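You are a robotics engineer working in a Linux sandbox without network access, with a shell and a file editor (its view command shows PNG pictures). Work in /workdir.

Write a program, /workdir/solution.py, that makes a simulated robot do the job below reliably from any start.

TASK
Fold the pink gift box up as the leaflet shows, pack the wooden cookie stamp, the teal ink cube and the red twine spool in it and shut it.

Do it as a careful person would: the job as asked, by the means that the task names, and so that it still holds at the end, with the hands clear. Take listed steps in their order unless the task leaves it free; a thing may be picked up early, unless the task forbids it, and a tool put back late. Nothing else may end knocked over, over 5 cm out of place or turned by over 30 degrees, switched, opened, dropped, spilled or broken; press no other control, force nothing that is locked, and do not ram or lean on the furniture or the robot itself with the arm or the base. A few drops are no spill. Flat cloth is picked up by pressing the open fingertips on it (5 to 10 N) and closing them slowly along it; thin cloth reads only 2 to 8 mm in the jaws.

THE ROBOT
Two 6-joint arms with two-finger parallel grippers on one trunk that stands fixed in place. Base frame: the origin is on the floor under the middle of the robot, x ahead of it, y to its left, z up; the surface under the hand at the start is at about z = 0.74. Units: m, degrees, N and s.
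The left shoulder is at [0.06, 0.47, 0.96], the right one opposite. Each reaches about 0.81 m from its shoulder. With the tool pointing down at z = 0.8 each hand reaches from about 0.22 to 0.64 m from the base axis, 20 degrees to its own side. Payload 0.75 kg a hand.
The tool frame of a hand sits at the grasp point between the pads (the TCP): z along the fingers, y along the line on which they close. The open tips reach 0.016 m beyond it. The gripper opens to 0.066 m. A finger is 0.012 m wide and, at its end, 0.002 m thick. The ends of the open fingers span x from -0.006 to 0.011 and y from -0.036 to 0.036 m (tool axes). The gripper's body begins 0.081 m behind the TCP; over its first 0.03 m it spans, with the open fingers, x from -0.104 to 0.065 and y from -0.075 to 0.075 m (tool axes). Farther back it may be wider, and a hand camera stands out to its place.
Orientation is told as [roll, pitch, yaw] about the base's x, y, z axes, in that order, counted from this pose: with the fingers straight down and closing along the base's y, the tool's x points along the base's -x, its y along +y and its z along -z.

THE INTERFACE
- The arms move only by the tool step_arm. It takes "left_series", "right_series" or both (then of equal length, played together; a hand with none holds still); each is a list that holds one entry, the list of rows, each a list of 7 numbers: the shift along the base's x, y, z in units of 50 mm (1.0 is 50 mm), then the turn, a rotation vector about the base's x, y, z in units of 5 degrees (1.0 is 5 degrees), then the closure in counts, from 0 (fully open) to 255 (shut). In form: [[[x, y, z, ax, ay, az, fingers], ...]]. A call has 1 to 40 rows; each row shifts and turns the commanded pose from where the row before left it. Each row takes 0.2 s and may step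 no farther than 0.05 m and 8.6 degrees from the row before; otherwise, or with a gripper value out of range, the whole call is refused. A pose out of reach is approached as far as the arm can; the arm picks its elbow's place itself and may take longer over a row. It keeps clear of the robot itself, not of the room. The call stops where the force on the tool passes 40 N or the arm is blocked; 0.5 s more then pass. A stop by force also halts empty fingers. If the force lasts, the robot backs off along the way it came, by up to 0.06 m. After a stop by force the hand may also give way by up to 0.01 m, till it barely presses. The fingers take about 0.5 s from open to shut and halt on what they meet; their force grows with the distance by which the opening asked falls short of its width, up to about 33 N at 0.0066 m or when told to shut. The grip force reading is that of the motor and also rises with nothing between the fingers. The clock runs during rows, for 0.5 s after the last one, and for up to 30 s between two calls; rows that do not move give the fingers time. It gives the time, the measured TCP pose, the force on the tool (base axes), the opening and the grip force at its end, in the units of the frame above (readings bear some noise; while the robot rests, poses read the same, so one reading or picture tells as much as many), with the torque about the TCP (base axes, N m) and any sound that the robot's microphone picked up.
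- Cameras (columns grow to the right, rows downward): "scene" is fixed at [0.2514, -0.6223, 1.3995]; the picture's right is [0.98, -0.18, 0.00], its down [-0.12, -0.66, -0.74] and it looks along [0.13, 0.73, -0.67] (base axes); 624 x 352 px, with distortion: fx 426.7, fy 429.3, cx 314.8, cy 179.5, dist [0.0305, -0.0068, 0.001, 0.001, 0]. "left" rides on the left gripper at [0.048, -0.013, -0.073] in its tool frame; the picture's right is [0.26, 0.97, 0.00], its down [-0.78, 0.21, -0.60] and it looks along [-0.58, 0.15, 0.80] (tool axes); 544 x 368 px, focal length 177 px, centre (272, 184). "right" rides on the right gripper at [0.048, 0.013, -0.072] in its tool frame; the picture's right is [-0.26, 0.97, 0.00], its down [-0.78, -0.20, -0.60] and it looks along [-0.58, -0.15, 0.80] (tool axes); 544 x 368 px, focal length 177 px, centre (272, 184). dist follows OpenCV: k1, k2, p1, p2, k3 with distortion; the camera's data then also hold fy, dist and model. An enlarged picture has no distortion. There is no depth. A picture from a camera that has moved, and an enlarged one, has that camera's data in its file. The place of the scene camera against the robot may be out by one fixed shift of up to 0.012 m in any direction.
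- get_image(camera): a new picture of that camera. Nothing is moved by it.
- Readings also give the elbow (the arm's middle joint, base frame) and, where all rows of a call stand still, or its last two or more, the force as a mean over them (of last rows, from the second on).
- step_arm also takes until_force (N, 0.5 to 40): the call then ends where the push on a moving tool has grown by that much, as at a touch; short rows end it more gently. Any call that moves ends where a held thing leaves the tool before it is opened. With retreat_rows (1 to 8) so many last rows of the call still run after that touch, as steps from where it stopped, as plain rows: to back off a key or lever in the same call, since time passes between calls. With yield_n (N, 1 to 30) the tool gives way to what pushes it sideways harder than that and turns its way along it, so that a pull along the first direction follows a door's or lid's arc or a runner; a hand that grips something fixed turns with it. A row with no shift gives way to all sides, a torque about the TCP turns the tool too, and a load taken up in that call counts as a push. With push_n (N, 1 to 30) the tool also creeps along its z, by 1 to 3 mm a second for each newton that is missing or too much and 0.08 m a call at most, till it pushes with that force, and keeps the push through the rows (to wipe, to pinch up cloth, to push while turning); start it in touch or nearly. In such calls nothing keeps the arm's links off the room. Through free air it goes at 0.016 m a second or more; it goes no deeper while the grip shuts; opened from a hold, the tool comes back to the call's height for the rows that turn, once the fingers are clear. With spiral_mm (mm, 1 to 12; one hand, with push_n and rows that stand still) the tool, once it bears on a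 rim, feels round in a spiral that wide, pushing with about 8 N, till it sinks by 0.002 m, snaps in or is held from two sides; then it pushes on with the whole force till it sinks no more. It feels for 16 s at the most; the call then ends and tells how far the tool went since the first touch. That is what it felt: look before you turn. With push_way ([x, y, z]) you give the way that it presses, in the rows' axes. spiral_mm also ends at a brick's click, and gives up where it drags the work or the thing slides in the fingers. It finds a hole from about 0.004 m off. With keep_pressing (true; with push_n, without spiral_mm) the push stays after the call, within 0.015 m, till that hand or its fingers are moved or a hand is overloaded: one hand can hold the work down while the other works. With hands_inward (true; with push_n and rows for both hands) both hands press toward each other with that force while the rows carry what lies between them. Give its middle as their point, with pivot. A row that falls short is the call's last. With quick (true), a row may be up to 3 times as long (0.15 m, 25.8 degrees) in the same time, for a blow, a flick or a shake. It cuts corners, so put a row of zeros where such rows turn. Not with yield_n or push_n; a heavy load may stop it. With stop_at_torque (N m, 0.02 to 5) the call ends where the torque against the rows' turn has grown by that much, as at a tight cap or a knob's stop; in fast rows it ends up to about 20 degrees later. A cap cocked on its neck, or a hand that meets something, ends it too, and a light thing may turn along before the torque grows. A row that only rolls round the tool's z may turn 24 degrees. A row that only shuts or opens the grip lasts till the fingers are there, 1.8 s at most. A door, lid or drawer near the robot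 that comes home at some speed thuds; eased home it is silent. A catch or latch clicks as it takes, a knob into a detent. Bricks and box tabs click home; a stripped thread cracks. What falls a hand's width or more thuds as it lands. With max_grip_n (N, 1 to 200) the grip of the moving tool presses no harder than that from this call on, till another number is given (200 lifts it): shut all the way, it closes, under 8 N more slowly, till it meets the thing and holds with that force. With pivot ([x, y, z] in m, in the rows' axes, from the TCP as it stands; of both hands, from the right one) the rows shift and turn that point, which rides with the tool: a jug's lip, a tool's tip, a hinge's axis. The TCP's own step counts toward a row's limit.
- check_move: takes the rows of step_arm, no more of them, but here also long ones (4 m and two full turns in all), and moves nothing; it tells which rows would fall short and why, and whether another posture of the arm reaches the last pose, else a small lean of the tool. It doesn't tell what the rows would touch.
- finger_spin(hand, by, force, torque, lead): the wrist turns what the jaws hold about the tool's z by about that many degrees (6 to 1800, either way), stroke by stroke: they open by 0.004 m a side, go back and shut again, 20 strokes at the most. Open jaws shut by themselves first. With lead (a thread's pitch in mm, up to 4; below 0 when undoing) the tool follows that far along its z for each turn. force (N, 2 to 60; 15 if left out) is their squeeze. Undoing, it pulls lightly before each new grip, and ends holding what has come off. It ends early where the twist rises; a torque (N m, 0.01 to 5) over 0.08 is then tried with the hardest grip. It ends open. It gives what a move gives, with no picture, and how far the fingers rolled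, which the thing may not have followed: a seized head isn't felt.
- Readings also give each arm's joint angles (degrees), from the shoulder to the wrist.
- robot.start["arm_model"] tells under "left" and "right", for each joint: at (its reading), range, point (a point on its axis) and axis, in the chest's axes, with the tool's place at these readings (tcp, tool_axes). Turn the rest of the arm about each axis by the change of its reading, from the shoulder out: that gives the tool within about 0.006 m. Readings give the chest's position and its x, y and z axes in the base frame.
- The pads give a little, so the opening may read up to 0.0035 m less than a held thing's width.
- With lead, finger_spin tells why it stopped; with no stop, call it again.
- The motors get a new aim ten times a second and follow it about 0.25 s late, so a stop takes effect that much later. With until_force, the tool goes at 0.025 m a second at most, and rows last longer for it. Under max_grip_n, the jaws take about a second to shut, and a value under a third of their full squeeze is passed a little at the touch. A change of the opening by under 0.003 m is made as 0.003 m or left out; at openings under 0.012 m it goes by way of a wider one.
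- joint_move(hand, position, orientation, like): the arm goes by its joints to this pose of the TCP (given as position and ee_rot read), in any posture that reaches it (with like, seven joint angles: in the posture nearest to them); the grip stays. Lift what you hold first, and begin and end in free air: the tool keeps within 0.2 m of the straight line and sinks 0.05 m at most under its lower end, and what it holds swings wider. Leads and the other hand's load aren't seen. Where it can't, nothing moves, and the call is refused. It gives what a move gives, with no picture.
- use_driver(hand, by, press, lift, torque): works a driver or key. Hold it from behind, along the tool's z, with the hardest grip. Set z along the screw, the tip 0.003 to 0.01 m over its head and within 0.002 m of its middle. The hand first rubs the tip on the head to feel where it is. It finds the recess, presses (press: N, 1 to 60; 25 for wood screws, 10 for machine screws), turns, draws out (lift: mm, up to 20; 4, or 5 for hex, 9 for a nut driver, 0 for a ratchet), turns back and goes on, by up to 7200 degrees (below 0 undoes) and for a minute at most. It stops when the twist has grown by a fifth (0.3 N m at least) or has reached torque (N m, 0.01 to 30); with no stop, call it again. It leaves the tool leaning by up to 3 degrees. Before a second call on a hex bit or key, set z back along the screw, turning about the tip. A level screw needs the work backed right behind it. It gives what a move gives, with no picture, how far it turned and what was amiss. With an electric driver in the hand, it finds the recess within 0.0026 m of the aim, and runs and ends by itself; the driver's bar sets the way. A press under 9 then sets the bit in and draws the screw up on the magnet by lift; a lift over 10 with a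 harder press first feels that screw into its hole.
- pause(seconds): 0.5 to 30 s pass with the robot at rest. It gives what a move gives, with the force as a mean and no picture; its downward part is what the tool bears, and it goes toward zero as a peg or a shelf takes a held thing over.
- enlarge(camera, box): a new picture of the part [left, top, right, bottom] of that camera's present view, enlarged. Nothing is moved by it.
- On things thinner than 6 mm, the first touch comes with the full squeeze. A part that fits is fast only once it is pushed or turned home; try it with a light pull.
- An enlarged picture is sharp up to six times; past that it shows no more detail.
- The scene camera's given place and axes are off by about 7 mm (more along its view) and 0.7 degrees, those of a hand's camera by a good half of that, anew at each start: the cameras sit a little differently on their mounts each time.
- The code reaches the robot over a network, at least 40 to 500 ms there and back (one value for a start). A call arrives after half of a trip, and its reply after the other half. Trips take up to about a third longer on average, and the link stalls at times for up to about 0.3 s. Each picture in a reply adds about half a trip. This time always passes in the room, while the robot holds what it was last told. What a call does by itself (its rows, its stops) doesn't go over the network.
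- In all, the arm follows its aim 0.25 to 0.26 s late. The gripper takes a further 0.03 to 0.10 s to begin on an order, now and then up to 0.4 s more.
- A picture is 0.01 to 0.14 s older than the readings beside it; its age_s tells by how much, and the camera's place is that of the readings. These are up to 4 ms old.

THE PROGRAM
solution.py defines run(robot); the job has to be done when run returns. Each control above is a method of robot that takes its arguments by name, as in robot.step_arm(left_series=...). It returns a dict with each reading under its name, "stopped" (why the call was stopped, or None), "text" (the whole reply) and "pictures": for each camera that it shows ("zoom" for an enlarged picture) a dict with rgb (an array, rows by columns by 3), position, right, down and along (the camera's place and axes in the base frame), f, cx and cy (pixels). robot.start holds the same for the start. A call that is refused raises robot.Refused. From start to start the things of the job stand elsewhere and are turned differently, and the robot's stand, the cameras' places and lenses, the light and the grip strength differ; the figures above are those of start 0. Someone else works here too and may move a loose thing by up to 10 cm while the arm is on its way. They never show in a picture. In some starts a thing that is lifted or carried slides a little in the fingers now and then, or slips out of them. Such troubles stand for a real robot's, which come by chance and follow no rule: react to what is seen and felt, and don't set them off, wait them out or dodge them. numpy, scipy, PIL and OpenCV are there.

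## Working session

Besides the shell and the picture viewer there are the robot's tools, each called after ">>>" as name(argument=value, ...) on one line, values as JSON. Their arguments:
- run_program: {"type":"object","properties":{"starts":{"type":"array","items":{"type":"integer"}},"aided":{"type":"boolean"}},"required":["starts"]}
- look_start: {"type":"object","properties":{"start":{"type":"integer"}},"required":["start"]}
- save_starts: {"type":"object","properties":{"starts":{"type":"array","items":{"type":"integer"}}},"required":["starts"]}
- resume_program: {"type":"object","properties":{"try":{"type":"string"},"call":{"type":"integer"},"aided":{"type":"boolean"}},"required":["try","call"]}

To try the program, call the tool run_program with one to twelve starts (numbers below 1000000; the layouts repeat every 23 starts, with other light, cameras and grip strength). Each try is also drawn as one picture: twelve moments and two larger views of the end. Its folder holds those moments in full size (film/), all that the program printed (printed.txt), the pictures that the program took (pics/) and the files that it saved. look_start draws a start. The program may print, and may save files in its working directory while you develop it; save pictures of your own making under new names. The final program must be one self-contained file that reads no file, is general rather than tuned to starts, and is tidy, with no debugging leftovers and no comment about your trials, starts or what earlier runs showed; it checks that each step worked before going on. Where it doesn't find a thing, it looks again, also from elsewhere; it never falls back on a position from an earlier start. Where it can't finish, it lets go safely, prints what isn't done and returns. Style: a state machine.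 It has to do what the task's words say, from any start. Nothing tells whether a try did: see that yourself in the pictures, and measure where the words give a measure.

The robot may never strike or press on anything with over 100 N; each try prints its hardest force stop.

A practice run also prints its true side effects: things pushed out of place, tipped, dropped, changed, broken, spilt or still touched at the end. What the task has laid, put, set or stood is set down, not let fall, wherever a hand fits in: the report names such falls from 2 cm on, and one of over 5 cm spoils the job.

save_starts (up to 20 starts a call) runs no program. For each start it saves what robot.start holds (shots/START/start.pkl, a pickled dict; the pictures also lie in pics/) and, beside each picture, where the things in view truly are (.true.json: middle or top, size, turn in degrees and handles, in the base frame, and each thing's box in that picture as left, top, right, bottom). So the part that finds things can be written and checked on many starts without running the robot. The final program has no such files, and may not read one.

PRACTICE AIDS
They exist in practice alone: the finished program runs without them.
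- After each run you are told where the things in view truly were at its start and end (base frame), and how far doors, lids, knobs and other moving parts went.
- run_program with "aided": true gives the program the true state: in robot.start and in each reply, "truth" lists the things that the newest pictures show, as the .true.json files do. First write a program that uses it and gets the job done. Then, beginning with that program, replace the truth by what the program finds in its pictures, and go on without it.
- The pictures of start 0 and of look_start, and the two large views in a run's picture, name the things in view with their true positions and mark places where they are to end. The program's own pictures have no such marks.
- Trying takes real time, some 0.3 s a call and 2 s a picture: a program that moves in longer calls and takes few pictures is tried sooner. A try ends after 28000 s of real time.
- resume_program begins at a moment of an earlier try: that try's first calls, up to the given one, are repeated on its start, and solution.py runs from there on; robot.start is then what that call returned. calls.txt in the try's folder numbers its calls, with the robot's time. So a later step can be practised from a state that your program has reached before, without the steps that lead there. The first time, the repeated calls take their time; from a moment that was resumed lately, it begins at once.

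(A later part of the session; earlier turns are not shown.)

```bash
cd /workdir; cat src/f_moves.py
```

```text
def leaning(heading, lean):
    """Direction from the fingertips to the wrist."""
    return turn(Z, heading) @ turn(Y, lean) @ Z


def hand_at(place, point, wrist, closing, finger=0.0):
    """Tip frame for a point (mm) and directions in a frame; finger is that point's offset on the closing line."""
    axes = tool_axes(-np.asarray(wrist, float), np.asarray(closing, float))
    return place @ frame(np.asarray(point, float) * MM, axes) @ frame([0, -finger, 0])


def raised(pose, height):
    return frame(height * Z) @ pose


def pinching(carton, name, along, hand, lean, gap, x, height=0.0):
    """One fingertip stands on the card at a flap's crease, the other lies outward of it."""
    height += 1.5 + 2 * np.sin(np.radians(max(-lean, 0)))
    return Stance(hand_at(carton.crease(name), (x, along, height), leaning(0, lean), hand * X, -hand * gap / 2), gap)


def backed(pose, distance):
    return pose @ frame([0, 0, -distance])


def pinch_courses(carton, name, length, along, roll):
    x = max(length * np.cos(np.radians(carton.angles[name])) - 63.3, -5)
    for hand in (1, -1):
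        steps = [(2, x, 45), (2, x + 3, 25), (2, x + 1, 5), (2, x, 5), (2, x, 0), (-roll / 2, x, 0), (-roll, x, 0)]
        yield [pinching(carton, name, along, hand, lean, OPEN_GAP, x, height) for lean, x, height in steps]


def pinch_up(body, carton, name, length, along, roll):
    """Lift a flap a little: the outer fingertip pinches its edge, and the hand rolls in about the inner one."""
    arm, crease, load = body.left, carton.crease(name), -24 * Z
    course = body.begin(arm, pinch_courses(carton, name, length, along, roll), carton, list(PANELS))
    hand = np.sign(course[0].pose[:3, 1] @ crease[:3, 0])
    body.go({arm: course[1:3]}, 0.08)
    body.go({arm: course[3:4]}, 0.1)
    body.settle(arm)
    body.go({arm: course[4:5]}, 0.02)
    body.press(arm, load)
    body.squeeze(arm, (length - 9) * MM, 6, max_grip_n=6)
    gap = arm.gap
    x = (apply(inverse(crease), arm.pose[:3, 3])[0] - gap / 2) / MM
    rolling = [pinching(carton, name, along, hand, -lean, gap, x).pose for lean in (0, 2, *np.linspace(4, roll, 6))]
    body.move(arm, rolling, 0.05, push=load)
    body.call("pause", seconds=3)
    body.move(arm, rolling[-2:-5:-1], 0.05, push=load / 3)
    body.squeeze(arm, OPEN_GAP, 3)
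    body.move(arm, [raised(arm.target, 0.003), pinching(carton, name, along, hand, 0, OPEN_GAP, x + 4, 45).pose])


def front_stance(carton, tip, lean, skew, hand, gap, push=np.zeros(3)):
    """A hand over the front wall, with its outer fingertip at a point (mm) and a force in the crease's frame."""
    crease = carton.crease("front")
    pose = hand_at(crease, np.add(tip, (0, -26, 0)), turn(Y, lean) @ turn(X, skew) @ Z, hand * slope(-lean), hand * max(gap, CARD) / 2)
    return Stance(pose, gap, crease[:3, :3] @ push)


FRONT_HANDS = list(product((0, 14, -14, 26, -26), (1, -1)))
FRONT_PANELS = ["front", "base", "left front ear", "right front ear"]


def erect_courses(carton):
    """The fingers get around the creased front wall, grip it and turn it past upright."""
    rest = np.radians(carton.angles["front"])
    for hand in FRONT_HANDS:
        def under(x, z):
            return front_stance(carton, (x, 0, z), 45, *hand, 0.03)

        def gripping(angle, gap=0.0, radius=41):
            return front_stance(carton, turn(Y, -angle) @ [radius, 0, -1.5 - gap / 2 / MM], 90 - angle, *hand, gap)

        yield Course(start=[under(85, 50)], near=[under(68, 6)],
                     grip=[under(61 * (np.cos(rest) - np.sin(rest)) + 9, 6), gripping(45)],
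                     turn=[gripping(angle) for angle in np.linspace(56, 115, 6)],
                     back=[gripping(angle) for angle in np.linspace(102, 66, 4)],
                     leave=[gripping(66, 0.03, radius) for radius in (41, 90)])


def over_courses(carton, top, radius=55):
    """One fingertip gets behind the raised front wall and pushes it in; far over, its flat ears give way."""
    rest = min(carton.angles["front"], 82)
    for hand in FRONT_HANDS:
        def pushing(angle, force=0.0, off=0.0):
            lean = np.interp(angle, (90, 160), (8, 19))
            tip = turn(Y, -angle) @ [radius, 0, -1.5]
            if angle < 90 - lean:
                tip = turn(Y, -angle) @ [62.7, 0, -1.5] - (62.7 - radius) * leaning(0, lean)
            return front_stance(carton, tip + off * X, lean, *hand, 0.03 + off * MM, force * slope(angle + 90))

        first = pushing(rest, off=12)
        yield Course(start=[first._replace(pose=raised(first.pose, 0.04))], near=[first],
                     push=[pushing(angle, (angle - rest) / 12) for angle in np.linspace(rest, min(top, 140), 7)],
                     force=[pushing(angle, (angle - 126) / 3) for angle in np.arange(top, 147, -4)[::-1]],
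                     back=[*(pushing(angle) for angle in (145, 125, 105, 88) if angle < top), pushing(85, off=10)],
                     leave=[first._replace(pose=raised(pushing(85, off=12).pose, 0.04))])


def flap_courses(carton, side):
    """The open fingertips come down on a flat side."""
    s = sign_of(side)
    for heading, lean, x, roll in product((90, 70, 50, 110), (30, 20), (0, 14), (90, 270, 60, 240, 120, 300)):
        pose = carton.base @ frame([x * MM, s * 0.182, CARD], hand_axes(s * heading, lean, roll))
        yield [Stance(raised(pose, height), OPEN_GAP) for height in (0.04, 0.006, 0)]


def hold_down(body, carton, side, force=18):
    arm = body.arms[side]
    course = body.travel(arm, flap_courses(carton, side), carton, side_panels_of(side)[:3])
    body.go({arm: course[1:2]}, 0.1)
    body.go({arm: course[2:]}, 0.02)
    body.press(arm, -force * Z)


def hand_axes(heading, lean, roll):
    """Tool axes for a hand that leans toward a heading; at no roll the fingers close in the plane of the lean."""
    return turn(Z, heading) @ turn(Y, lean) @ turn(Z, roll - 90) @ DOWN


FINGER_EDGES = np.array([(*(finger_size(depth) * turn(Z, angle)[:2, 0]), -depth)
                         for depth in range(0, 60, 2) for angle in range(0, 360, 30)]) * MM


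def against(carton, name, point, axes):
    """The shut hand's tip frame over a point (mm) of a flap, with the fingers just touching its outer face."""
    flap = carton.flap(name)
    pose = frame(apply(flap, np.array([*point, 0]) * MM), carton.base[:3, :3] @ axes)
    beyond, height = carton.beside(name, apply(pose, FINGER_EDGES))
    return frame(-flap[:3, 2] * (height[beyond < 0].max() + CARD / 2)) @ pose


def sign_of(side):
    return 1 if side == "left" else -1


def ear_courses(carton, side, end, top=152):
    """The shut fingertips get behind an ear, low down, swing it in (to the ninth stance) and let it come back."""
    name, s = f"{side} {end} ear", sign_of(side)
    point = (45, -15 * np.sign(carton.crease(name)[2, 1]))
    angles = [*np.linspace(carton.angles[name], top, 7), top - 25, top - 55]
    shares = np.clip(np.array(angles) / top, 0, 1)
    states = [carton.bent({name: angle, end: (1 - k) * carton.angles[end] + k * 92}) for angle, k in zip(angles, shares)]
    choices = {"back": ((62, 75), (110, 128, 146), (32, 40, 48), (24, 36)),
               "front": ((110, 140), (72, 90), (8, 20, 32), (30, 42))}[end]
    for h0, h1, l0, l1, roll, twist in product(*choices, (0, 180), (0, 35, -35)):
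        poses = [against(state, name, point, hand_axes(s * (h0 + k * (h1 - h0)), l0 + k * (l1 - l0), roll + twist))
                 for state, k in zip(states, shares)]
        first, last = (frame(-0.012 * states[k].flap(name)[:3, 2]) @ poses[k] for k in (0, -1))
        yield [Stance(pose, 0) for pose in (backed(first, 0.05), first, *poses, backed(last, 0.05))]


def slope(angle):
    """Direction in a crease's frame, so many degrees up from outward."""
    return turn(Y, -angle) @ X


def on_inner(outer, curl, radius, off=1.5):
    """A point (mm, in the outer wall's crease frame) over the inner wall, for two angles of the rolled side."""
    inner = outer + curl
    return 63.1 * slope(outer) + 6.6 * slope(outer + curl / 2) + radius * slope(inner) + off * slope(inner - 90)


def side_stance(carton, side, tip, lean, gap, finger, hand, twist=0):
    """A hand that leans outward over a side, its lower (-1) or upper (1) fingertip at a point."""
    crease, s = carton.crease(side + " outer"), sign_of(side)
    return Stance(hand_at(crease, tip + [0, 14 * s, 0], turn(X, -8 * s) @ leaning(0, lean),
                          hand * turn(Z, twist) @ slope(-lean), -hand * finger * gap / 2), gap)


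def curl_courses(carton, side, lean=45, overlap=22):
    """The lower finger slips under a side's raised edge (third stance), then curls the side up and inward."""
    def lifting(outer, curl):
        if outer + curl < 90 - lean:
            return on_inner(outer, curl, 61) - overlap * leaning(0, lean)
        return on_inner(outer, curl, 61 - overlap, 2.5)

    shapes = [(12, 6), (22, 13), (32, 21), (45, 31), (60, 42), (76, 53), (90, 66)]
    tips = np.array([(152, 0, 60), (144, 0, 18), *(lifting(*shape) for shape in shapes)])
    for hand in (1, -1):
        yield [side_stance(carton, side, tip, lean, OPEN_GAP, -1, hand) for tip in tips]


def roll_courses(carton, side, radius=42, depth=32):
    """The upper fingertip folds the inner wall over while the lower one keeps the outer wall hard against the ears,
    which would else get in the way. Then the first rises a little as they close, so that the tabs slide over the
    floor to their slots, and a twist about the ridge drives them in."""
    outer, curl = carton.angles[side + " outer"], min(carton.angles[side + " top"] + carton.angles[side + " inner"], 110)
    for first_lean, twist, hand in product((30, 22), (0, 7, -7), (1, -1)):
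        def pushing(outer, curl, off=3):
            return side_stance(carton, side, on_inner(outer, curl, radius, off), first_lean, OPEN_GAP, 1, hand, twist)

        def pinching(tip, lean):
            gap = max((-0.5 - tip[0]) / np.cos(np.radians(lean)), ([-3, 0, 64] - tip) @ slope(-lean))
            return side_stance(carton, side, tip, lean, gap * MM, 1, hand, twist)

        def seating(lean):
            sine, cosine = np.sin(np.radians(-lean)), np.cos(np.radians(lean))
            gap = (9.5 + depth * sine) / cosine
            tip = np.array([-8, 0, 63.1 - depth * cosine - gap * sine])
            return side_stance(carton, side, tip, lean, gap * MM, 1, hand, twist)

        first, folded = pushing(outer, curl, 22), on_inner(90, 145, radius)
        yield Course(
            start=[first._replace(pose=backed(first.pose, 0.05))], near=[first],
            push=[pushing(*shape) for shape in np.linspace((outer, curl), (90, 85), 6)],
            fold=[pinching(on_inner(90, curl, radius), lean) for curl, lean in np.linspace((100, first_lean), (145, -12), 6)],
            close=[pinching(np.array([x, 0, z]), lean) for x, z, lean in np.linspace((*folded[::2], -12), (-10, 33, -4), 5)],
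            seat=[seating(lean) for lean in (-2, -7, -12, -17)])


def wing_courses(carton, place, top=144):
    """The left hand grips the lifted wing, slides the blank to a place by it, and there raises the back wall."""
    rest = carton.angles["back"] * (carton.angles["back"] > 12)
    wing = carton.bent({"left wing": carton.angles["left wing"] - 20 if rest else 0}).flap("left wing")

    def swung(angle, straighten=0, place=place):
        keys = (0, 45, 70, 105, 135)
        lid, bend = np.interp(angle, keys, (0, 0, 0, 0, -3)), np.interp(angle, keys, (45, 30, 19, 6, 0))
        return Carton(place, {"back": angle, "lid": lid, "left wing": -straighten if straighten else bend})

    resting = Carton(place, {"back": 78, "left wing": -3})
    for skew, hand in product((-18, -9, 0), (1, -1)):
        def under(x, z):
            return Stance(hand_at(wing, (x, -12, z), leaning(1.1 * skew, 45), hand * leaning(1.1 * skew, -45),
                                  -hand * 0.025), 0.05)

        def holding(state, out=0.0, gap=0.0):
            pose = hand_at(state.flap("left wing"), (36, -12, 0), turn(Z, skew) @ X, hand * Z)
            return Stance(backed(pose, out), gap)

        stops = [holding(swung(rest, place=stop)) for stop in np.linspace(carton.place, place, 5)]
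        yield Course(
            start=[under(80, 50)], near=[under(64, 3)], grip=[under(44, 2), stops[0]], slide=stops[1:],
            swing=[holding(swung(angle)) for angle in np.linspace(rest + 9, top, 15)],
            back=[holding(swung(*shape)) for shape in ((130, 4), (115, 10), (100, 16), (85, 20))],
            rest=[holding(resting)], leave=[holding(resting, out, 0.04) for out in (0, 0.04)])


WING_PANELS = ["left wing", "lid", "tuck", "back"]


def grip_wing(body, carton, place):
    """Gives the course for raising the back wall at a place, if the fingers have got hold of the wing."""
    arm = body.left
    course = approach(body, arm, wing_courses(carton, place), carton, WING_PANELS, 4)
    body.go({arm: course.grip}, 0.04, max_grip_n=30)
    body.squeeze(arm, 0, 5)
    if arm.gap > 0.0012:
        return course
    body.go({arm: course.grip[:1] + course.near + course.start}, 0.06)


def raise_back_wall(body, course, place):
    arm = body.left
    body.go({arm: course.slide}, 0.06, keep=True)
    blank = Carton(place)
    blank.coming = [blank.bent({"back": angle}) for angle in range(70, 151, 10)]
    hold_down(body, blank, "right")
    body.go({arm: course.swing}, 0.06, keep=True)
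    body.call("pause", seconds=5)
    body.go({arm: course.back}, 0.06)
    body.call("pause", seconds=2)
    body.go({arm: course.rest}, 0.06)
    body.squeeze(arm, 0.04, 3)
    body.go({arm: course.leave}, 0.1)
    body.press(body.right, 0 * Z, 2)
    body.move(body.right, [raised(body.right.target, height) for height in (0.003, 0.06)])


def erect_front_wall(body, carton):
    arm = body.left
    course = approach(body, arm, erect_courses(carton), carton, FRONT_PANELS)
    body.go({arm: course.grip}, 0.04, max_grip_n=200)
    body.squeeze(arm, 0, 4)
    body.go({arm: course.turn}, 0.04)
    body.call("pause", seconds=3)
    body.go({arm: course.back}, 0.04)
    body.go({arm: course.leave}, 0.08)


def push_front_wall(body, carton, top):
    """Push the front wall in to an angle, and let it spring back."""
    arm = body.left
    course = approach(body, arm, over_courses(carton, top), carton, FRONT_PANELS)
    body.go({arm: course.push}, 0.04)
    for stance in course.force:
        body.go({arm: [stance]}, 0.02)
        body.call("pause", seconds=2)
        if np.linalg.norm(arm.force) > 28:
            break
    body.call("pause", seconds=5)
    body.go({arm: course.back + course.leave}, 0.06)


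def drag_courses(carton, places):
    """The upright fingertips come down on the flat left side (third stance) and take the box through some places."""
    for heading in (0, 180):
        poses = [hand_at(lying(*place), (0, 138, 3), Z, turn(Z, heading) @ X) for place in (carton.place, *places)]
        yield [Stance(pose, OPEN_GAP) for pose in (raised(poses[0], 0.04), raised(poses[0], 0.006), *poses)]


def drag(body, carton, places, force=22):
    arm = body.left
    course = body.begin(arm, drag_courses(carton, places), carton, side_panels_of("left")[:3], 3)
    body.go({arm: course[1:2]}, 0.1)
    body.settle(arm)
    body.go({arm: course[2:3]}, 0.02)
    body.press(arm, -force * Z)
    stances = []
    for old, new in zip(course[2:], course[3:]):
        way = (new.pose - old.pose)[:3, 3]
        push = -force * Z + 0.45 * force * way / max(np.linalg.norm(way), 0.005)
        stances += [Stance(blend(old.pose, new.pose, share), OPEN_GAP, push) for share in (0.05, 1)]
    body.go({arm: stances}, 0.05)
    body.press(arm, -force * Z)
    body.move(arm, [raised(arm.target, 0.003), raised(arm.target, 0.04)])


def push_ear(body, arm, carton, side, end, top=156):
    course = body.travel(arm, ear_courses(carton, side, end, top), carton, [f"{side} {end} ear"])
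    body.go({arm: course[1:2]}, 0.08)
    body.settle(arm)
    body.go({arm: course[2:9]}, 0.04)
    body.call("pause", seconds=4)
    body.go({arm: course[9:]}, 0.04)


def lid_courses(carton, side, height):
    """The fingers reach over a wing, one on each face, as far as the lid."""
    s = sign_of(side)
    for pitch, hand in product((10, 22), (1, -1)):
        pose = hand_at(carton.flap("lid"), (height, s * 55, 0), turn(Z, -s * pitch) @ Y * s, hand * Z)
        yield [Stance(backed(pose, 0.1), 0.05), Stance(pose, 0.05)]


def carry_courses(carton, places):
    """The fingers come down over the tuck, grip the lid, draw it upright and slide the box through some places."""
    stops = [carton.place]
    for place in places:
        stops += list(np.linspace(stops[-1], place, int(abs(place[2] - stops[-1][2]) / 0.4) + 2)[1:])
    leant = apply(inverse(carton.base) @ carton.flap("lid"), [0.12, 0, 0])[0] / MM
    for lean, hand in product((0, 22, 45, -22), (1, -1)):
        def holding(place, x, z, gap=0.0, out=0.0):
            pose = hand_at(lying(*place), (x, 1.2 * lean, z), leaning(90, lean), hand * X)
            return Stance(backed(pose, out), gap)

        yield Course(start=[holding(stops[0], leant, 153, OPEN_GAP, 0.1)], down=[holding(stops[0], leant, 153, OPEN_GAP)],
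                     upright=[holding(stops[0], 68, 153, 0.012)],
                     carry=[*(holding(stop, 70, 156) for stop in stops), holding(stops[-1], 70, 153)],
                     leave=[holding(stops[-1], leant, 153, OPEN_GAP, out) for out in (0, 0.1)])


def carry(body, carton, places):
    arm = body.left
    course = body.begin(arm, carry_courses(carton, places), carton, ["lid", "tuck", "left wing", "right wing"], 2)
    body.go({arm: course.down}, 0.08)
    body.go({arm: course.upright}, 0.04)
    body.settle(arm)
    body.squeeze(arm, 0, 6, max_grip_n=30)
    body.go({arm: course.carry}, 0.06, keep=True)
    body.squeeze(arm, 0.012, 3)
    body.go({arm: course.leave}, 0.1)


class Hold:
    """A hand that grips a panel of the box and keeps it down."""

    def __init__(self, body, arm, carton, panel):
        self.body, self.arm, self.carton, self.panel = body, arm, carton, panel
        self.grasp = inverse(carton.panel(panel)) @ arm.target

    def pose(self, carton):
        return carton.panel(self.panel) @ self.grasp

    def take(self, poses, force=0, speed=0.05):
        self.body.move(self.arm, poses, speed, gap=0, push=-force * Z)

    def shift(self, old, new, force):
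        """Slide the box over the table from one place to another, and bear down on it again."""
        grasp = inverse(lying(*old)) @ self.arm.target
        self.body.press(self.arm, -1 * Z)
        self.take([lying(*place) @ grasp for place in np.linspace(old, new, 5)[1:]], 1)
        self.body.press(self.arm, -force * Z)

    def let_go(self, way):
        self.body.press(self.arm, 0 * Z)
        self.body.squeeze(self.arm, 0.04, 3)
        self.body.move(self.arm, [backed(self.arm.target, way)])


def grip_lid(body, carton, side, force, height=48):
    """The right hand grips the lid from one side and bears down along it."""
    arm = body.right
    course = body.begin(arm, lid_courses(carton, side, height), carton, ["lid", side + " wing"])
    body.go({arm: course[1:]}, 0.06)
    body.settle(arm)
    body.squeeze(arm, 0, 7, max_grip_n=30)
    body.press(arm, -force * carton.flap("back")[:3, 0])
    return Hold(body, arm, carton, "lid")


def pull_upright(hold, carton, aim):
    """Draw the upright lid to where the back wall has an angle, while the load keeps the base from sliding."""
    hold.take([hold.pose(carton.bent({"back": aim, "lid": 90 - aim}))], 12, 0.015)


def side_panels_of(side):
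    return [f"{side} {name}" for name in ("outer", "top", "inner", "front ear", "back ear")]


def curl_side(body, hold, carton, side):
    """The holding hand tips the box so that a side's edge rises; the left hand gets under it and curls it up."""
    arm, s = body.left, sign_of(side)
    course = body.travel(arm, curl_courses(carton, side), carton, side_panels_of(side))
    level, pivot = hold.arm.target, carton.base @ frame([0, -s * 0.0933, 0])
    hold.take([pivot @ frame(axes=turn(X, s * 10)) @ inverse(pivot) @ level], 0, 0.03)
    try:
        body.go({arm: course[1:2]}, 0.06)
        body.settle(arm)
        body.go({arm: course[2:3]}, 0.04)
    finally:
        hold.take([level], 12, 0.03)
    body.go({arm: course[3:]}, 0.04)
    body.call("pause", seconds=4)
    body.go({arm: course[5:-1][::-1]}, 0.05)
    body.move(arm, [frame(carton.base[:3, 1] * s * 0.04 + 0.03 * Z) @ arm.target])


def roll_side(body, carton, side):
    """Fold a side's inner wall over the ears and pinch it till its tabs click."""
    arm, clicks = body.left, body.clicks
    course = body.travel(arm, roll_courses(carton, side), carton, side_panels_of(side))
    body.go({arm: course.near}, 0.06)
    body.settle(arm)
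    body.go({arm: course.push + course.fold}, 0.04, max_grip_n=200)
    body.call("pause", seconds=3)
    for force in (8, 12, 16, 16, 20, 20):
        body.go({arm: course.close}, 0.015)
        body.go({arm: [course.seat[0]._replace(gap=0)]}, 0.02)
        body.press(arm, -force * Z)
        body.go({arm: [stance._replace(gap=0, push=-force * Z) for stance in course.seat[1:]]}, 0.02)
        body.call("pause", seconds=2)
        body.press(arm, -3 * Z)
        body.squeeze(arm, 0.034, 3)
        if body.clicks >= clicks + 2:
            break
    body.move(arm, [course.seat[0].pose, backed(course.seat[0].pose, 0.08)], 0.08)


def rounding(angle, radius, off=0.0):
    """Where (mm, in a crease's frame) a fingertip pushes a flap of the lid, which gives way a little."""
    return turn(Y, -angle) @ [radius, 0, -2.5 - off] + [0, 0, 4 * np.sin(np.radians(max(angle, 0)))]


def round_courses(carton, name, skews, closing, radius=42):
    """One fingertip gets behind a flap of the lid and takes it round, while the other stays behind the lid."""
    crease, rest = carton.crease(name), carton.angles[name]
    for skew, hand in product(skews, (1, -1)):
        def leading(angle, off=0.0, behind=7):
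            tip = rounding(angle, radius, off)
            gap = max(tip[2] + behind, 0) * MM
            return Stance(hand_at(crease, tip, turn(Z, skew) @ X, hand * Z, hand * gap / 2), gap)

        first, last = leading(rest, 16), leading(0.45 * closing[-1], 0, 14)
        yield Course(
            start=[first._replace(pose=backed(first.pose, 0.05))], near=[first],
            push=[leading(angle) for angle in np.linspace(rest, 90, 7)],
            close=[leading(angle, 0, 2) for angle in closing],
            release=[*(leading(angle, 0, 3) for angle in closing[-2::-1]), leading(90, 0, 8), last],
            leave=[last._replace(pose=backed(last.pose, 0.06))])


def approach(body, arm, courses, carton, touched, still=None):
    """Bring a hand exactly to the near stance of the best of some courses, and give that course."""
    course = body.begin(arm, courses, carton, touched, still)
    body.go({arm: course.near}, 0.08)
    body.settle(arm)
    return course


def bend_tuck(body, carton):
    """Crease the tuck no further than leaves it spring to press on the front wall."""
    arm = body.left
    course = approach(body, arm, round_courses(carton, "tuck", (0, 25, -25), (105, 120)), carton, ["tuck", "lid"], 10)
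    body.follow(arm, [course.push[k] for k in (1, 1, 2, 2, 2, 3, 3, 4, 5, 6)] + course.close, 0.04, max_grip_n=200)
    body.call("pause", seconds=4)
    body.go({arm: course.release + course.leave}, 0.06)


def flatten_wing(body, arm, carton, side):
    """Pinch a wing flat on the lid and keep hold of both; gives the course for letting go."""
    name, skews = side + " wing", -sign_of(side) * np.array([0, 15, 30, 45])
    courses = round_courses(carton, name, skews, (105, 120, 135, 150, 165, 178))
    course = approach(body, arm, courses, carton, [name, "lid"], 10)
    body.go({arm: course.push + course.close}, 0.04, max_grip_n=200)
    body.squeeze(arm, 0, 4)
    return course


def shut_courses(carton, radius=38):
    """One fingertip takes the tuck round till the wings stop it. The fingers grip the corner between lid and tuck
    and swing it down till the tuck is in; then the one on the lid presses it home."""
    rest = carton.angles["lid"]
    for steep, sideways, hand in product((38, 46), (0, 20, -20), (1, -1)):
        def leaned(place, tip, steep, offset):
            wrist = turn(slope(90 - steep), sideways) @ slope(-steep)
            return hand_at(place, tip, wrist, hand * slope(90 - steep), hand * offset)

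        def leading(angle, off=0.0):
            tip = rounding(angle, radius, off)
            gap = np.clip((tip[2] + 9) * MM / np.cos(np.radians(steep)), 0, OPEN_GAP)
            return Stance(leaned(carton.crease("tuck"), tip, steep, gap / 2), gap)

        corner = turn(Y, -115) @ [radius, 0, -1.5]
        width = (corner[2] + 1.5) / np.cos(np.radians(steep))
        spot = [115, 0, 0] + corner - width * slope(90 - steep)

        def cornering(lid, steep=steep, gap=0.0, force=0.0):
            back = np.interp(lid, (rest, 70), (carton.angles["back"], 90))
            pose = leaned(carton.bent({"back": back, "lid": lid}).flap("lid"), spot, steep, -(gap or width * MM) / 2)
            return Stance(pose, gap, -force * Z)

        first, last = leading(carton.angles["tuck"], 14), cornering(90, 90, OPEN_GAP)
        yield Course(
            start=[first._replace(pose=backed(first.pose, 0.05))], near=[first],
            push=[*(leading(angle) for angle in np.linspace(carton.angles["tuck"], 100, 4)),
                  cornering(rest, gap=width * MM + 0.003)],
            swing=[cornering(lid, force=4) for lid in np.linspace(rest, 70, 7)],
            press=[cornering(71, steep + 18, width * MM + 0.008), cornering(74, steep + 34, OPEN_GAP),
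                   cornering(80, 87, OPEN_GAP), last],
            leave=[last._replace(pose=raised(last.pose, 0.06))])


def grip_corner(body, carton):
    """The left hand takes the corner between lid and tuck; gives the course for shutting."""
    arm = body.left
    course = approach(body, arm, shut_courses(carton), carton, ["lid", "tuck"], 6)
    body.follow(arm, course.push[1:], 0.04, 1.5)
    body.squeeze(arm, 0, 6, max_grip_n=10)
    return course


def swing_lid_shut(body, course):
    arm = body.left
    for stance in course.swing[::2] + course.press:
        body.go({arm: [stance]}, 0.04)
    body.press(arm, -10 * Z)
    body.call("pause", seconds=6)
    body.go({arm: course.leave}, 0.05)


def steps_between(old, new):
    """Frames that lead from one to another in steps too short for anything to pass through the box unnoticed."""
    distance, angle = apart(old, new)
    count = int(max(distance / 0.025, angle / 10)) + 1
    return [blend(old, new, (k + 1) / count) for k in range(count)]


def transfer_course(item, grasp, places, height):
    """The stances that take an item, in a grasp, through some frames of its top; it is carried at a height."""
    def holding(place, gap=item.width * MM, out=0.0):
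        return Stance(backed(place @ grasp, out), gap)

    source, goal, loose = places[0], places[-1], (item.width + 9) * MM
    way = [raised(place, TABLE + ITEM_HEIGHT + height - place[2, 3]) for place in places]
    way[1:] = [place for old, new in zip(way, way[1:]) for place in steps_between(old, new)]
    return Course(start=[holding(source, OPEN_GAP, 0.07)], near=[holding(source, OPEN_GAP, 0.02)],
                  grip=[holding(source, OPEN_GAP)], carry=[holding(place) for place in way],
                  lower=[holding(raised(goal, 0.012))], place=[holding(raised(goal, -0.001))],
                  leave=[holding(goal, loose), holding(raised(goal, 0.03), loose), holding(way[-2], loose)])


def grasp_at(heading, lean, hand):
    """Tip frame, in that of an item's top, with the fingers level on two sides of it."""
    return frame([0, 0, -0.011], hand_axes(heading, lean, 90 * hand))


def headings(item):
    return range(0, 360, 90 if item.width == item.size else 30)


def fetch_courses(item, source, relays):
    """The right hand brings an item to one of some relays: spots on the table, each with a turn of the item."""
    for relay, heading, lean, hand in product(relays, headings(item), (0, 15, 28, 40), (1, -1)):
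        yield transfer_course(item, grasp_at(heading, lean, hand), [source, relayed(source, *relay)], 0.036)


def relayed(source, spot, spin):
    return frame([*spot, TABLE + ITEM_HEIGHT], turn(Z, spin) @ source[:3, :3])


def stow_courses(item, source, carton):
    """The left hand sets an item on its spot in the box, leaning toward the front and clear of the lid."""
    side = np.sign(apply(inverse(carton.base), source[:3, 3])[1])
    for heading, hand, wide in product(headings(item), (1, -1), (100, 150)):
        def at(x, y):
            return carton.base @ frame([x * MM, y * MM, CARD + ITEM_HEIGHT], turn(Z, 180 - heading))

        places = [source, at(item.spot[0] - 50, side * wide), at(item.spot[0] - 15, item.spot[1]), at(*item.spot)]
        yield transfer_course(item, grasp_at(heading, item.lean, hand), places, 0.078)


def transfer(body, arm, item, course):
    """Tells whether the item was in the fingers up to its goal."""
    def holds():
        return abs(arm.gap / MM - item.width) < 7

    body.go({arm: course.near}, 0.08)
    body.settle(arm)
    body.go({arm: course.grip}, 0.04)
    body.squeeze(arm, 0, 6, max_grip_n=25)
    if holds():
        body.move(arm, [stance.pose for stance in course.carry + course.lower], 0.09)
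    if not holds():
        body.squeeze(arm, (item.width + 12) * MM, 3)
        body.move(arm, [raised(arm.target, TABLE + 0.1 - arm.target[2, 3])])
        return False
    body.settle(arm)
    body.move(arm, [course.place[0].pose], 0.03)
    body.squeeze(arm, course.leave[0].gap, 4)
    body.go({arm: course.leave}, 0.08)
    return True
```

```bash
cd /workdir; cat src/e_motion.py src/d_witems.py
```

```text
class Trouble(Exception):
    """A step did not work."""


class Moved(Trouble):
    """A thing is not where it was seen."""


class Stance(NamedTuple):
    """Where a hand's fingertips are to be, its opening, and the force that it puts on the work."""
    pose: np.ndarray
    gap: float
    push: np.ndarray = np.zeros(3)


class Course(list):
    """Stances in their order, with the stages that they make up as attributes."""

    def __init__(self, **stages):
        super().__init__(stance for stage in stages.values() for stance in stage)
        vars(self).update(stages)


def closure(gap):
    return 255 * (1 - np.clip(gap / OPEN_GAP, 0, 1))


def finger_size(depth):
    """Half the width, and the thickness, of a finger so many millimetres from its end."""
    return 6 + 24 * min(depth / 52, 1), 2 + 25 * min(depth / 52, 1)


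def hand_balls():
    """Balls that fill a shut hand: centre in the tip frame, radius, and the way in which they open."""
    balls = []
    for depth, s, k in product((10, 20, 32, 46, 64, 84), (1, -1), (-1, 0, 1)):
        width, thickness = finger_size(depth)
        balls.append((k * (width - thickness / 2), s * thickness / 2, -depth, thickness / 2, s))
    balls += [(x, y, -114, 18, 0) for x, y in product((-15, 11), (-59, -30, 0, 30, 59))]
    balls += [(x, y, z, 16, 0) for x, y, z in product((-91, -65), (-10, 10), (-112, -135))]
    balls += [(47, y, -108, 17, 0) for y in (-14, 14)] + [(0, 0, z, 36, 0) for z in (-150, -185, -216)]
    return np.array(balls) * [MM, MM, MM, MM, 0.5]


HAND_BALLS = hand_balls()
ARM_RADII = np.r_[HAND_BALLS[:, 3], [0.033] * 5]


def arm_balls(arm, q, gap):
    pose, joints, _ = arm.chain.links(q)
    forearm = joints[4] + np.linspace(0.15, 0.9, 5)[:, None] * (joints[2] - joints[4])
    return np.vstack([apply(pose, HAND_BALLS[:, :3] + gap * HAND_BALLS[:, 4:] * Y), forearm])


def room_left(centres, carton, touched=()):
    """Distance of points from the box's panels, but for those to be touched."""
    room = np.ones(centres.shape[:-1])
    for shape, name in product([carton, *carton.coming] if carton else (), PANELS):
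        if name not in touched:
            beyond, height = shape.beside(name, centres)
            room = np.minimum(room, np.hypot(np.maximum(beyond, 0), height) - CARD / 2)
    return room


class Body:
    """Both arms and the cameras."""

    def __init__(self, robot):
        self.robot = robot
        self.arms = {side: Arm(robot.start, side) for side in SIDES}
        self.left, self.right = self.arms["left"], self.arms["right"]
        self.clicks = 0
        self.blocks = []                       # frames and half sizes of the things to keep clear of
        self.wary = True                       # the box lies loose, so somebody may have moved it

    def call(self, name, **arguments):
        reply = getattr(self.robot, name)(**arguments)
        self.clicks += str(reply.get("heard")).count("click")
        if "left_position" in reply:
            for arm in self.arms.values():
                arm.read(reply)
        return reply

    def look(self, camera):
        self.call("pause", seconds=0.5)
        return View(self.call("get_image", camera=camera)["pictures"][camera], self.arms.get(camera))

    def trace(self, courses, speed):
        """Joint angles, closure and force for each row and arm, on straight lines through the stances."""
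        paths = {arm: [] for arm in courses}
        last = {arm: Stance(arm.target, OPEN_GAP * (1 - arm.grip / 255), arm.push) for arm in courses}
        for stances in zip(*courses.values()):
            count = 1
            for arm, new in zip(courses, stances):
                distance, angle = apart(last[arm].pose, new.pose)
                count = max(count, distance / (0.2 * speed), angle / 6.5, abs(new.gap - last[arm].gap) / 0.022)
            count = int(np.ceil(count - 1e-6))
            for arm, new in zip(courses, stances):
                old, q = last[arm], paths[arm][-1][0] if paths[arm] else arm.aim
                for share in np.arange(1, count + 1) / count:
                    q, miss = arm.chain.solve(blend(old.pose, new.pose, share), q)
                    if miss > 0.002:
                        raise Trouble(f"the {arm.side} hand does not reach {np.round(new.pose[:3, 3], 3)}")
                    gap, push = old.gap + share * (new.gap - old.gap), old.push + share * (new.push - old.push)
                    paths[arm].append((q, closure(gap), push))
                last[arm] = new
        return paths

    def play(self, paths, keep=False, **options):
        """Run joint paths, given by arm. A stop is passed over where a row falls barely short, or where a thing
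        leaves fingers that are not to keep it; any other is trouble."""
        first, length = 0, max(len(path) for path in paths.values())
        while first < length:
            rows = range(first, min(first + 40, length))
            series = {arm.side + "_series": [[arm.row(*path[min(k, len(path) - 1)]) for k in rows]]
                      for arm, path in paths.items()}
            reply = self.call("step_arm", **series, **options)
            stopped, first = reply["stopped"], rows.stop
            if "out of reach" in reply["text"] and not stopped:
                for arm in paths:
                    arm.restart(1.0)
                short = re.search(r"row (\d+): .*short by 0.0(0[0-4]\d*)? m and [0-5]\.\d+ deg", reply["text"])
                if not short:
                    raise Trouble("a hand fell short of its way")
                first = rows.start + int(short[1])
            if stopped:
                self.restart(paths)
                if "left the tool" not in stopped:
                    raise Trouble("a hand was stopped on its way")
                if keep:
                    raise Trouble("the fingers have lost their hold")
                first = rows.start + max(int(re.search(r"row (\d+)|$", stopped)[1] or 0) - 1, 1)

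    def restart(self, moving):
        """A stop drops the commands of both arms; one that stood still takes up its place and its push again."""
        idle = {arm: (arm.aim, arm.push) for arm in self.arms.values() if arm not in moving}
        for arm in self.arms.values():
            arm.restart(1.0 if arm in idle else 0.45)
        for arm, (aim, push) in idle.items():
            self.play({arm: [(aim, arm.grip, share * push) for share in (0.5, 1)]})

    def swing(self, arm, aim):
        """Go by the joints, which alone gets the wrist safely through its straight posture; tells whether it went."""
        state, goal = dict(vars(arm)), arm.lead(aim, arm.grip, np.zeros(3))
        angles = Rotation.from_matrix(goal[:3, :3] @ DOWN).as_euler("xyz", degrees=True)
        try:
            reply = self.call("joint_move", hand=arm.side, position=goal[:3, 3].tolist(), orientation=angles.tolist(),
                              like=np.insert(np.degrees(aim - arm.offset), 2, 0).tolist())
        except self.robot.Refused:
            vars(arm).update(state)
            return False
        if reply["stopped"]:
            self.restart([arm])
            raise Trouble("a hand was stopped on its way")
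        arm.command, arm.astray = goal @ frame(TIP), False
        return True

    def go(self, courses, speed, **options):
        self.play(self.trace(courses, speed), **options)

    def move(self, arm, poses, speed=0.1, gap=None, push=(0, 0, 0), **options):
        gap = OPEN_GAP * (1 - arm.grip / 255) if gap is None else gap
        self.go({arm: [Stance(pose, gap, np.array(push, float)) for pose in poses]}, speed, **options)

    def follow(self, arm, stances, speed, lever=1.2, **options):
        """Go through stances at work that gives way together with the hand that holds it."""
        holder = self.other(arm)
        origin, shift = holder.pose[:3, 3], np.eye(4)
        for stance in stances:
            self.go({arm: [stance._replace(pose=shift @ stance.pose)]}, speed, **options)
            shift = frame(lever * (holder.pose[:3, 3] - origin) * [1, 1, 0])

    def other(self, arm):
        return self.left if arm is self.right else self.right

    def clearances(self, arm, path, gaps, carton, touched=()):
        """For each set of joint angles, the room around the arm; the fingertips may come down to the table."""
        other = self.other(arm)
        centres = np.array([arm_balls(arm, q, gap) for q, gap in zip(path, gaps)])
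        between = cdist(centres.reshape(-1, 3), arm_balls(other, other.aim, other.gap)) - ARM_RADII
        between = between.min(1).reshape(len(path), -1) - 0.012
        over_table = np.where(ARM_RADII > 0.01, centres[..., 2] - TABLE, 1)
        as_read = np.array([arm_balls(arm, q - arm.offset, OPEN_GAP) for q in path])
        stand = np.maximum(as_read[..., 0] - STAND[0], as_read[..., 2] - STAND[1]) - GUARD
        blocks = [(np.abs(apply(inverse(place), centres)) - half).max(-1) for place, half in self.blocks]
        rooms = [room_left(centres, carton, touched), between, over_table, stand, *blocks]
        return (np.minimum.reduce(rooms) - ARM_RADII).min(1)

    def choose(self, arm, courses, carton, touched=(), still=None):
        """Of some courses, the one that leaves the arm most at ease, and its first joint angles.
        The box lies still for so many stances."""
        rated = sorted(((*arm.chain.postures([s.pose for s in course]), course) for course in courses),
                       key=lambda entry: entry[0])
        best = (np.inf, None, None)
        for cost, path, course in rated:
            if cost >= best[0]:
                break
            room = self.clearances(arm, path, [s.gap for s in course], carton, touched)[:still].min()
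            best = min(best, (cost + discomfort([room / 0.01]), path[0], course), key=lambda entry: entry[0])
        self.cost = best[0]
        return best[2], arm.chain.solve(best[2][0].pose, best[1])[0]

    def route(self, arm, goal, gap, carton):
        """Joint angles, one set a row, of a way through free air to the goal's joint angles."""
        def lifted(q, height):
            here = arm.chain.forward(q)
            return arm.chain.solve(frame(height * Z) @ here @ frame([0, 0, -height / 3]), q)[0]

        def rows(corners):
            path = [corners[0]]
            for a, b in zip(corners, corners[1:]):
                frames = [arm.chain.forward(a + s * (b - a)) for s in np.linspace(0, 1, 7)]
                distance, angle = 6 * np.max([apart(*pair) for pair in zip(frames, frames[1:])], 0)
                count = int(np.ceil(max(distance / 0.035, angle / 7, np.degrees(np.abs(b - a).max()) / 10)))
                path += [a + (b - a) * (k + 1) / count for k in range(count)]
            return path

        rest = arm.chain.postures([arm.rest_pose])[1][0]
        heights = sorted(product((0, 0.06, 0.14), repeat=2), key=sum)
        best = (-1, None)
        for via, (first, last) in product(([], [rest]), heights):
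            path = rows([arm.aim, lifted(arm.aim, first), *via, lifted(goal, last), goal]) + [goal]
            room = self.clearances(arm, path, [gap] * len(path), carton)
            above = [apply(arm.chain.forward(q), [0, 0, 0])[2] - TABLE for q in path]
            room = np.minimum(room, above)
            best = max(best, (room.min() - min(0.015, room[0], room[-1]), path), key=lambda pair: pair[0])
            if best[0] > -0.002:
                break
        return best[1][1:]

    def travel(self, arm, courses, carton, touched=(), still=None):
        """Go through free air to the beginning of the best of some courses, and give that course."""
        course, goal = self.choose(arm, courses, carton, touched, still)
        if apart(arm.chain.forward(goal), course[0].pose)[0] > 0.002:
            raise Trouble(f"the {arm.side} hand does not reach {np.round(course[0].pose[:3, 3], 3)}")
        path = self.route(arm, goal, max(course[0].gap, arm.gap), carton)
        straight = [k for k, q in enumerate(path) if abs(q[4]) < np.radians(14)]
        rows = [(q, closure(course[0].gap), np.zeros(3)) for q in path]
        if arm.astray and not straight:
            straight = [len(path) - 1]
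        if straight:
            beyond = min(straight[-1] + 1, len(path) - 1)
            self.play({arm: rows[:straight[0]]})
            rows = rows[beyond if self.swing(arm, path[beyond]) else straight[0]:]
        self.play({arm: rows})
        return course

    def begin(self, arm, courses, carton, touched, still=None):
        """Travel to the best of some courses, and see that the box is still where it was."""
        course = self.travel(arm, courses, carton, touched, still)
        if self.wary:
            views = [self.look(arm.side)]
            share, count = agreement(views, refine(views, carton, carton.shown, (6, 4)), carton.shown, 3)
            if count > 20 and share < 0.45:
                raise Moved("the box is not where it was")
        return course

    def lookouts(self, arm, carton, foci, leans, distances):
        """Tip frames in easy reach, with their joint angles, in which a hand points at one of some foci."""
        for focus, heading, lean, roll, distance in product(foci, range(0, 360, 45), leans, range(0, 360, 90), distances):
            pose = backed(frame(focus, hand_axes(heading, lean, roll)), distance)
            cost, path = arm.chain.postures([pose])
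            if cost < 0.15 and path[0, 4] > 0 and self.clearances(arm, path, [OPEN_GAP], carton)[0] > 0.03:
                yield pose, path[0]

    def look_from(self, arm, pose, carton):
        self.travel(arm, [[Stance(pose, OPEN_GAP)]], carton)
        return self.look(arm.side)

    def park(self, arm, carton):
        self.travel(arm, [[Stance(arm.rest_pose, OPEN_GAP)]], carton)

    def press(self, arm, force, rows=3):
        """Bear on whatever the fingertips touch with this force."""
        shares = np.arange(1, rows + 1) / rows
        self.play({arm: [(arm.aim, arm.grip, arm.push + s * (force - arm.push)) for s in shares]})

    def squeeze(self, arm, gap, rows=4, **options):
        """Open or shut the fingers where the hand is."""
        self.play({arm: [(arm.aim, closure(gap), arm.push)] * rows}, **options)

    def settle(self, arm, within=0.0008, tries=3):
        """In free air, close in on the last target."""
        for _ in range(tries):
            if not within < apart(arm.pose, arm.target)[0] < 0.02:
                break
            lack = arm.aim - arm.offset - arm.q
            arm.learn_sag(0.7)
            arm.sense = np.where(np.abs(lack) > np.radians(0.12), np.sign(lack), arm.sense)
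            self.play({arm: [(arm.aim, arm.grip, arm.push)] * 2})




class Item(NamedTuple):
    """A thing to pack: its width and that of its top's colour (mm), that hue, and its spot and the hand's lean in the box."""
    name: str
    width: int
    size: int
    hue: tuple
    spot: tuple
    lean: float


ITEMS = (Item("teal ink cube", 34, 34, (0.19, 0.40), (27, 29), 22),
         Item("red twine spool", 38, 28, (0.67, 0.175), (27, -28), 22),
         Item("wooden cookie stamp", 40, 40, (0.385, 0.345), (-20, 0), 4))
ITEM_HEIGHT = 0.019


def top_view(view, place, span):
    """The view's colours in the level plane of a frame, one pixel a millimetre, and where they are known."""
    steps = np.arange(-span, span + 1) * MM
    points = apply(place, np.stack([*np.meshgrid(steps, steps), 0 * np.add.outer(steps, steps)], -1))
    pixels = view.project(points).astype(np.float32)
    known = cv2.remap(1 - view.blind, pixels, None, cv2.INTER_NEAREST) * (dots(points - view.pose[:3, 3], view.pose[:3, 2]) > 0.02)
    return cv2.remap(view.colour, pixels, None, cv2.INTER_LINEAR) + 0.02, known.astype(np.float32)


def shifted(image, right, down):
    return np.roll(image, (-int(round(down)), -int(round(right))), (0, 1))


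def likeness(item, colour, known):
    """For each pixel of a top view, how well the item's top fits there with its sides along the rows and columns."""
    shares, half = colour[..., :2] / colour.sum(-1, keepdims=True), item.size // 2
    if "wooden" not in item.name:
        away = np.linalg.norm(shares - item.hue, axis=-1) / np.linalg.norm(np.subtract(item.hue, 1 / 3))
        tint = (np.clip(2 - 2.5 * away, 0, 1) * np.clip(colour.max(-1) / (0.66 * max(item.hue)), 0, 1) ** 2).astype(np.float32)
        inner, outer = (cv2.boxFilter(tint, -1, (side, side), normalize=False) for side in (item.size + 1, item.size + 9))
        return (inner - 1.5 * (outer - inner)) / (0.8 * item.size ** 2)
    wood = cv2.blur((np.linalg.norm(shares - item.hue, axis=-1) < 0.042) * known, (item.size - 6,) * 2)
    shade = np.log(colour) * known[..., None]
    trusted = cv2.erode(known, np.ones((7, 7)))
    sides = 1.0
    for right, down in ((1, 0), (0, 1)):
        step = (shifted(shade, 2 * right, 2 * down) - shifted(shade, -2 * right, -2 * down)) * trusted[..., None]
        step = cv2.blur(step, (1 + (item.size - 6) * down, 1 + (item.size - 6) * right))
        step = 1.3 - 0.195 / (np.linalg.norm(step, axis=-1) + 0.15)
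        sides = sides * shifted(step, half * right, half * down) * shifted(step, -half * right, -half * down)
    light, sectors = shade.mean(-1), []
    for angle in np.radians(np.arange(0, 360, 22.5)):
        inside, ring, outside = (shifted(light, r * np.cos(angle), r * np.sin(angle)) for r in (12.5, 15.5, 18.5))
        sectors.append(np.clip((np.minimum(inside, outside) - ring) / 0.04, -0.5, 1))
    return wood ** 2 * (0.6 * np.sqrt(sides) + 0.6 * np.maximum(np.mean(sectors, 0), 0))


def spot_item(view, item, centre, span):
    """How well, and at which place, an item is best seen within a span (mm) about a point at the height of its top."""
    def best(centre, span, yaws):
        options = []
        for yaw in yaws:
            place, border = frame(centre, turn(Z, yaw)), item.size // 2 + 6
            fit = likeness(item, *top_view(view, place, span + border))[border:-border, border:-border]
            row, column = np.unravel_index(cv2.GaussianBlur(fit, (0, 0), 1).argmax(), fit.shape)
            options.append((fit[row, column], place @ frame([(column - span) * MM, (row - span) * MM, 0])))
        return max(options, key=lambda option: option[0])

    place = best(centre, span, range(0, 90, 15))[1]
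    return best(place[:3, 3], 6, range(0, 90, 3))


def bare_table(view, spot):
    """Whether the view shows nothing but the table top around a spot."""
    colour, known = top_view(view, lying(*spot, 0), 42)
    tint = np.abs(colour[..., 0] - colour[..., 2]) / colour.sum(-1)
    return ((tint < 0.085) * known).mean() > 0.97
```

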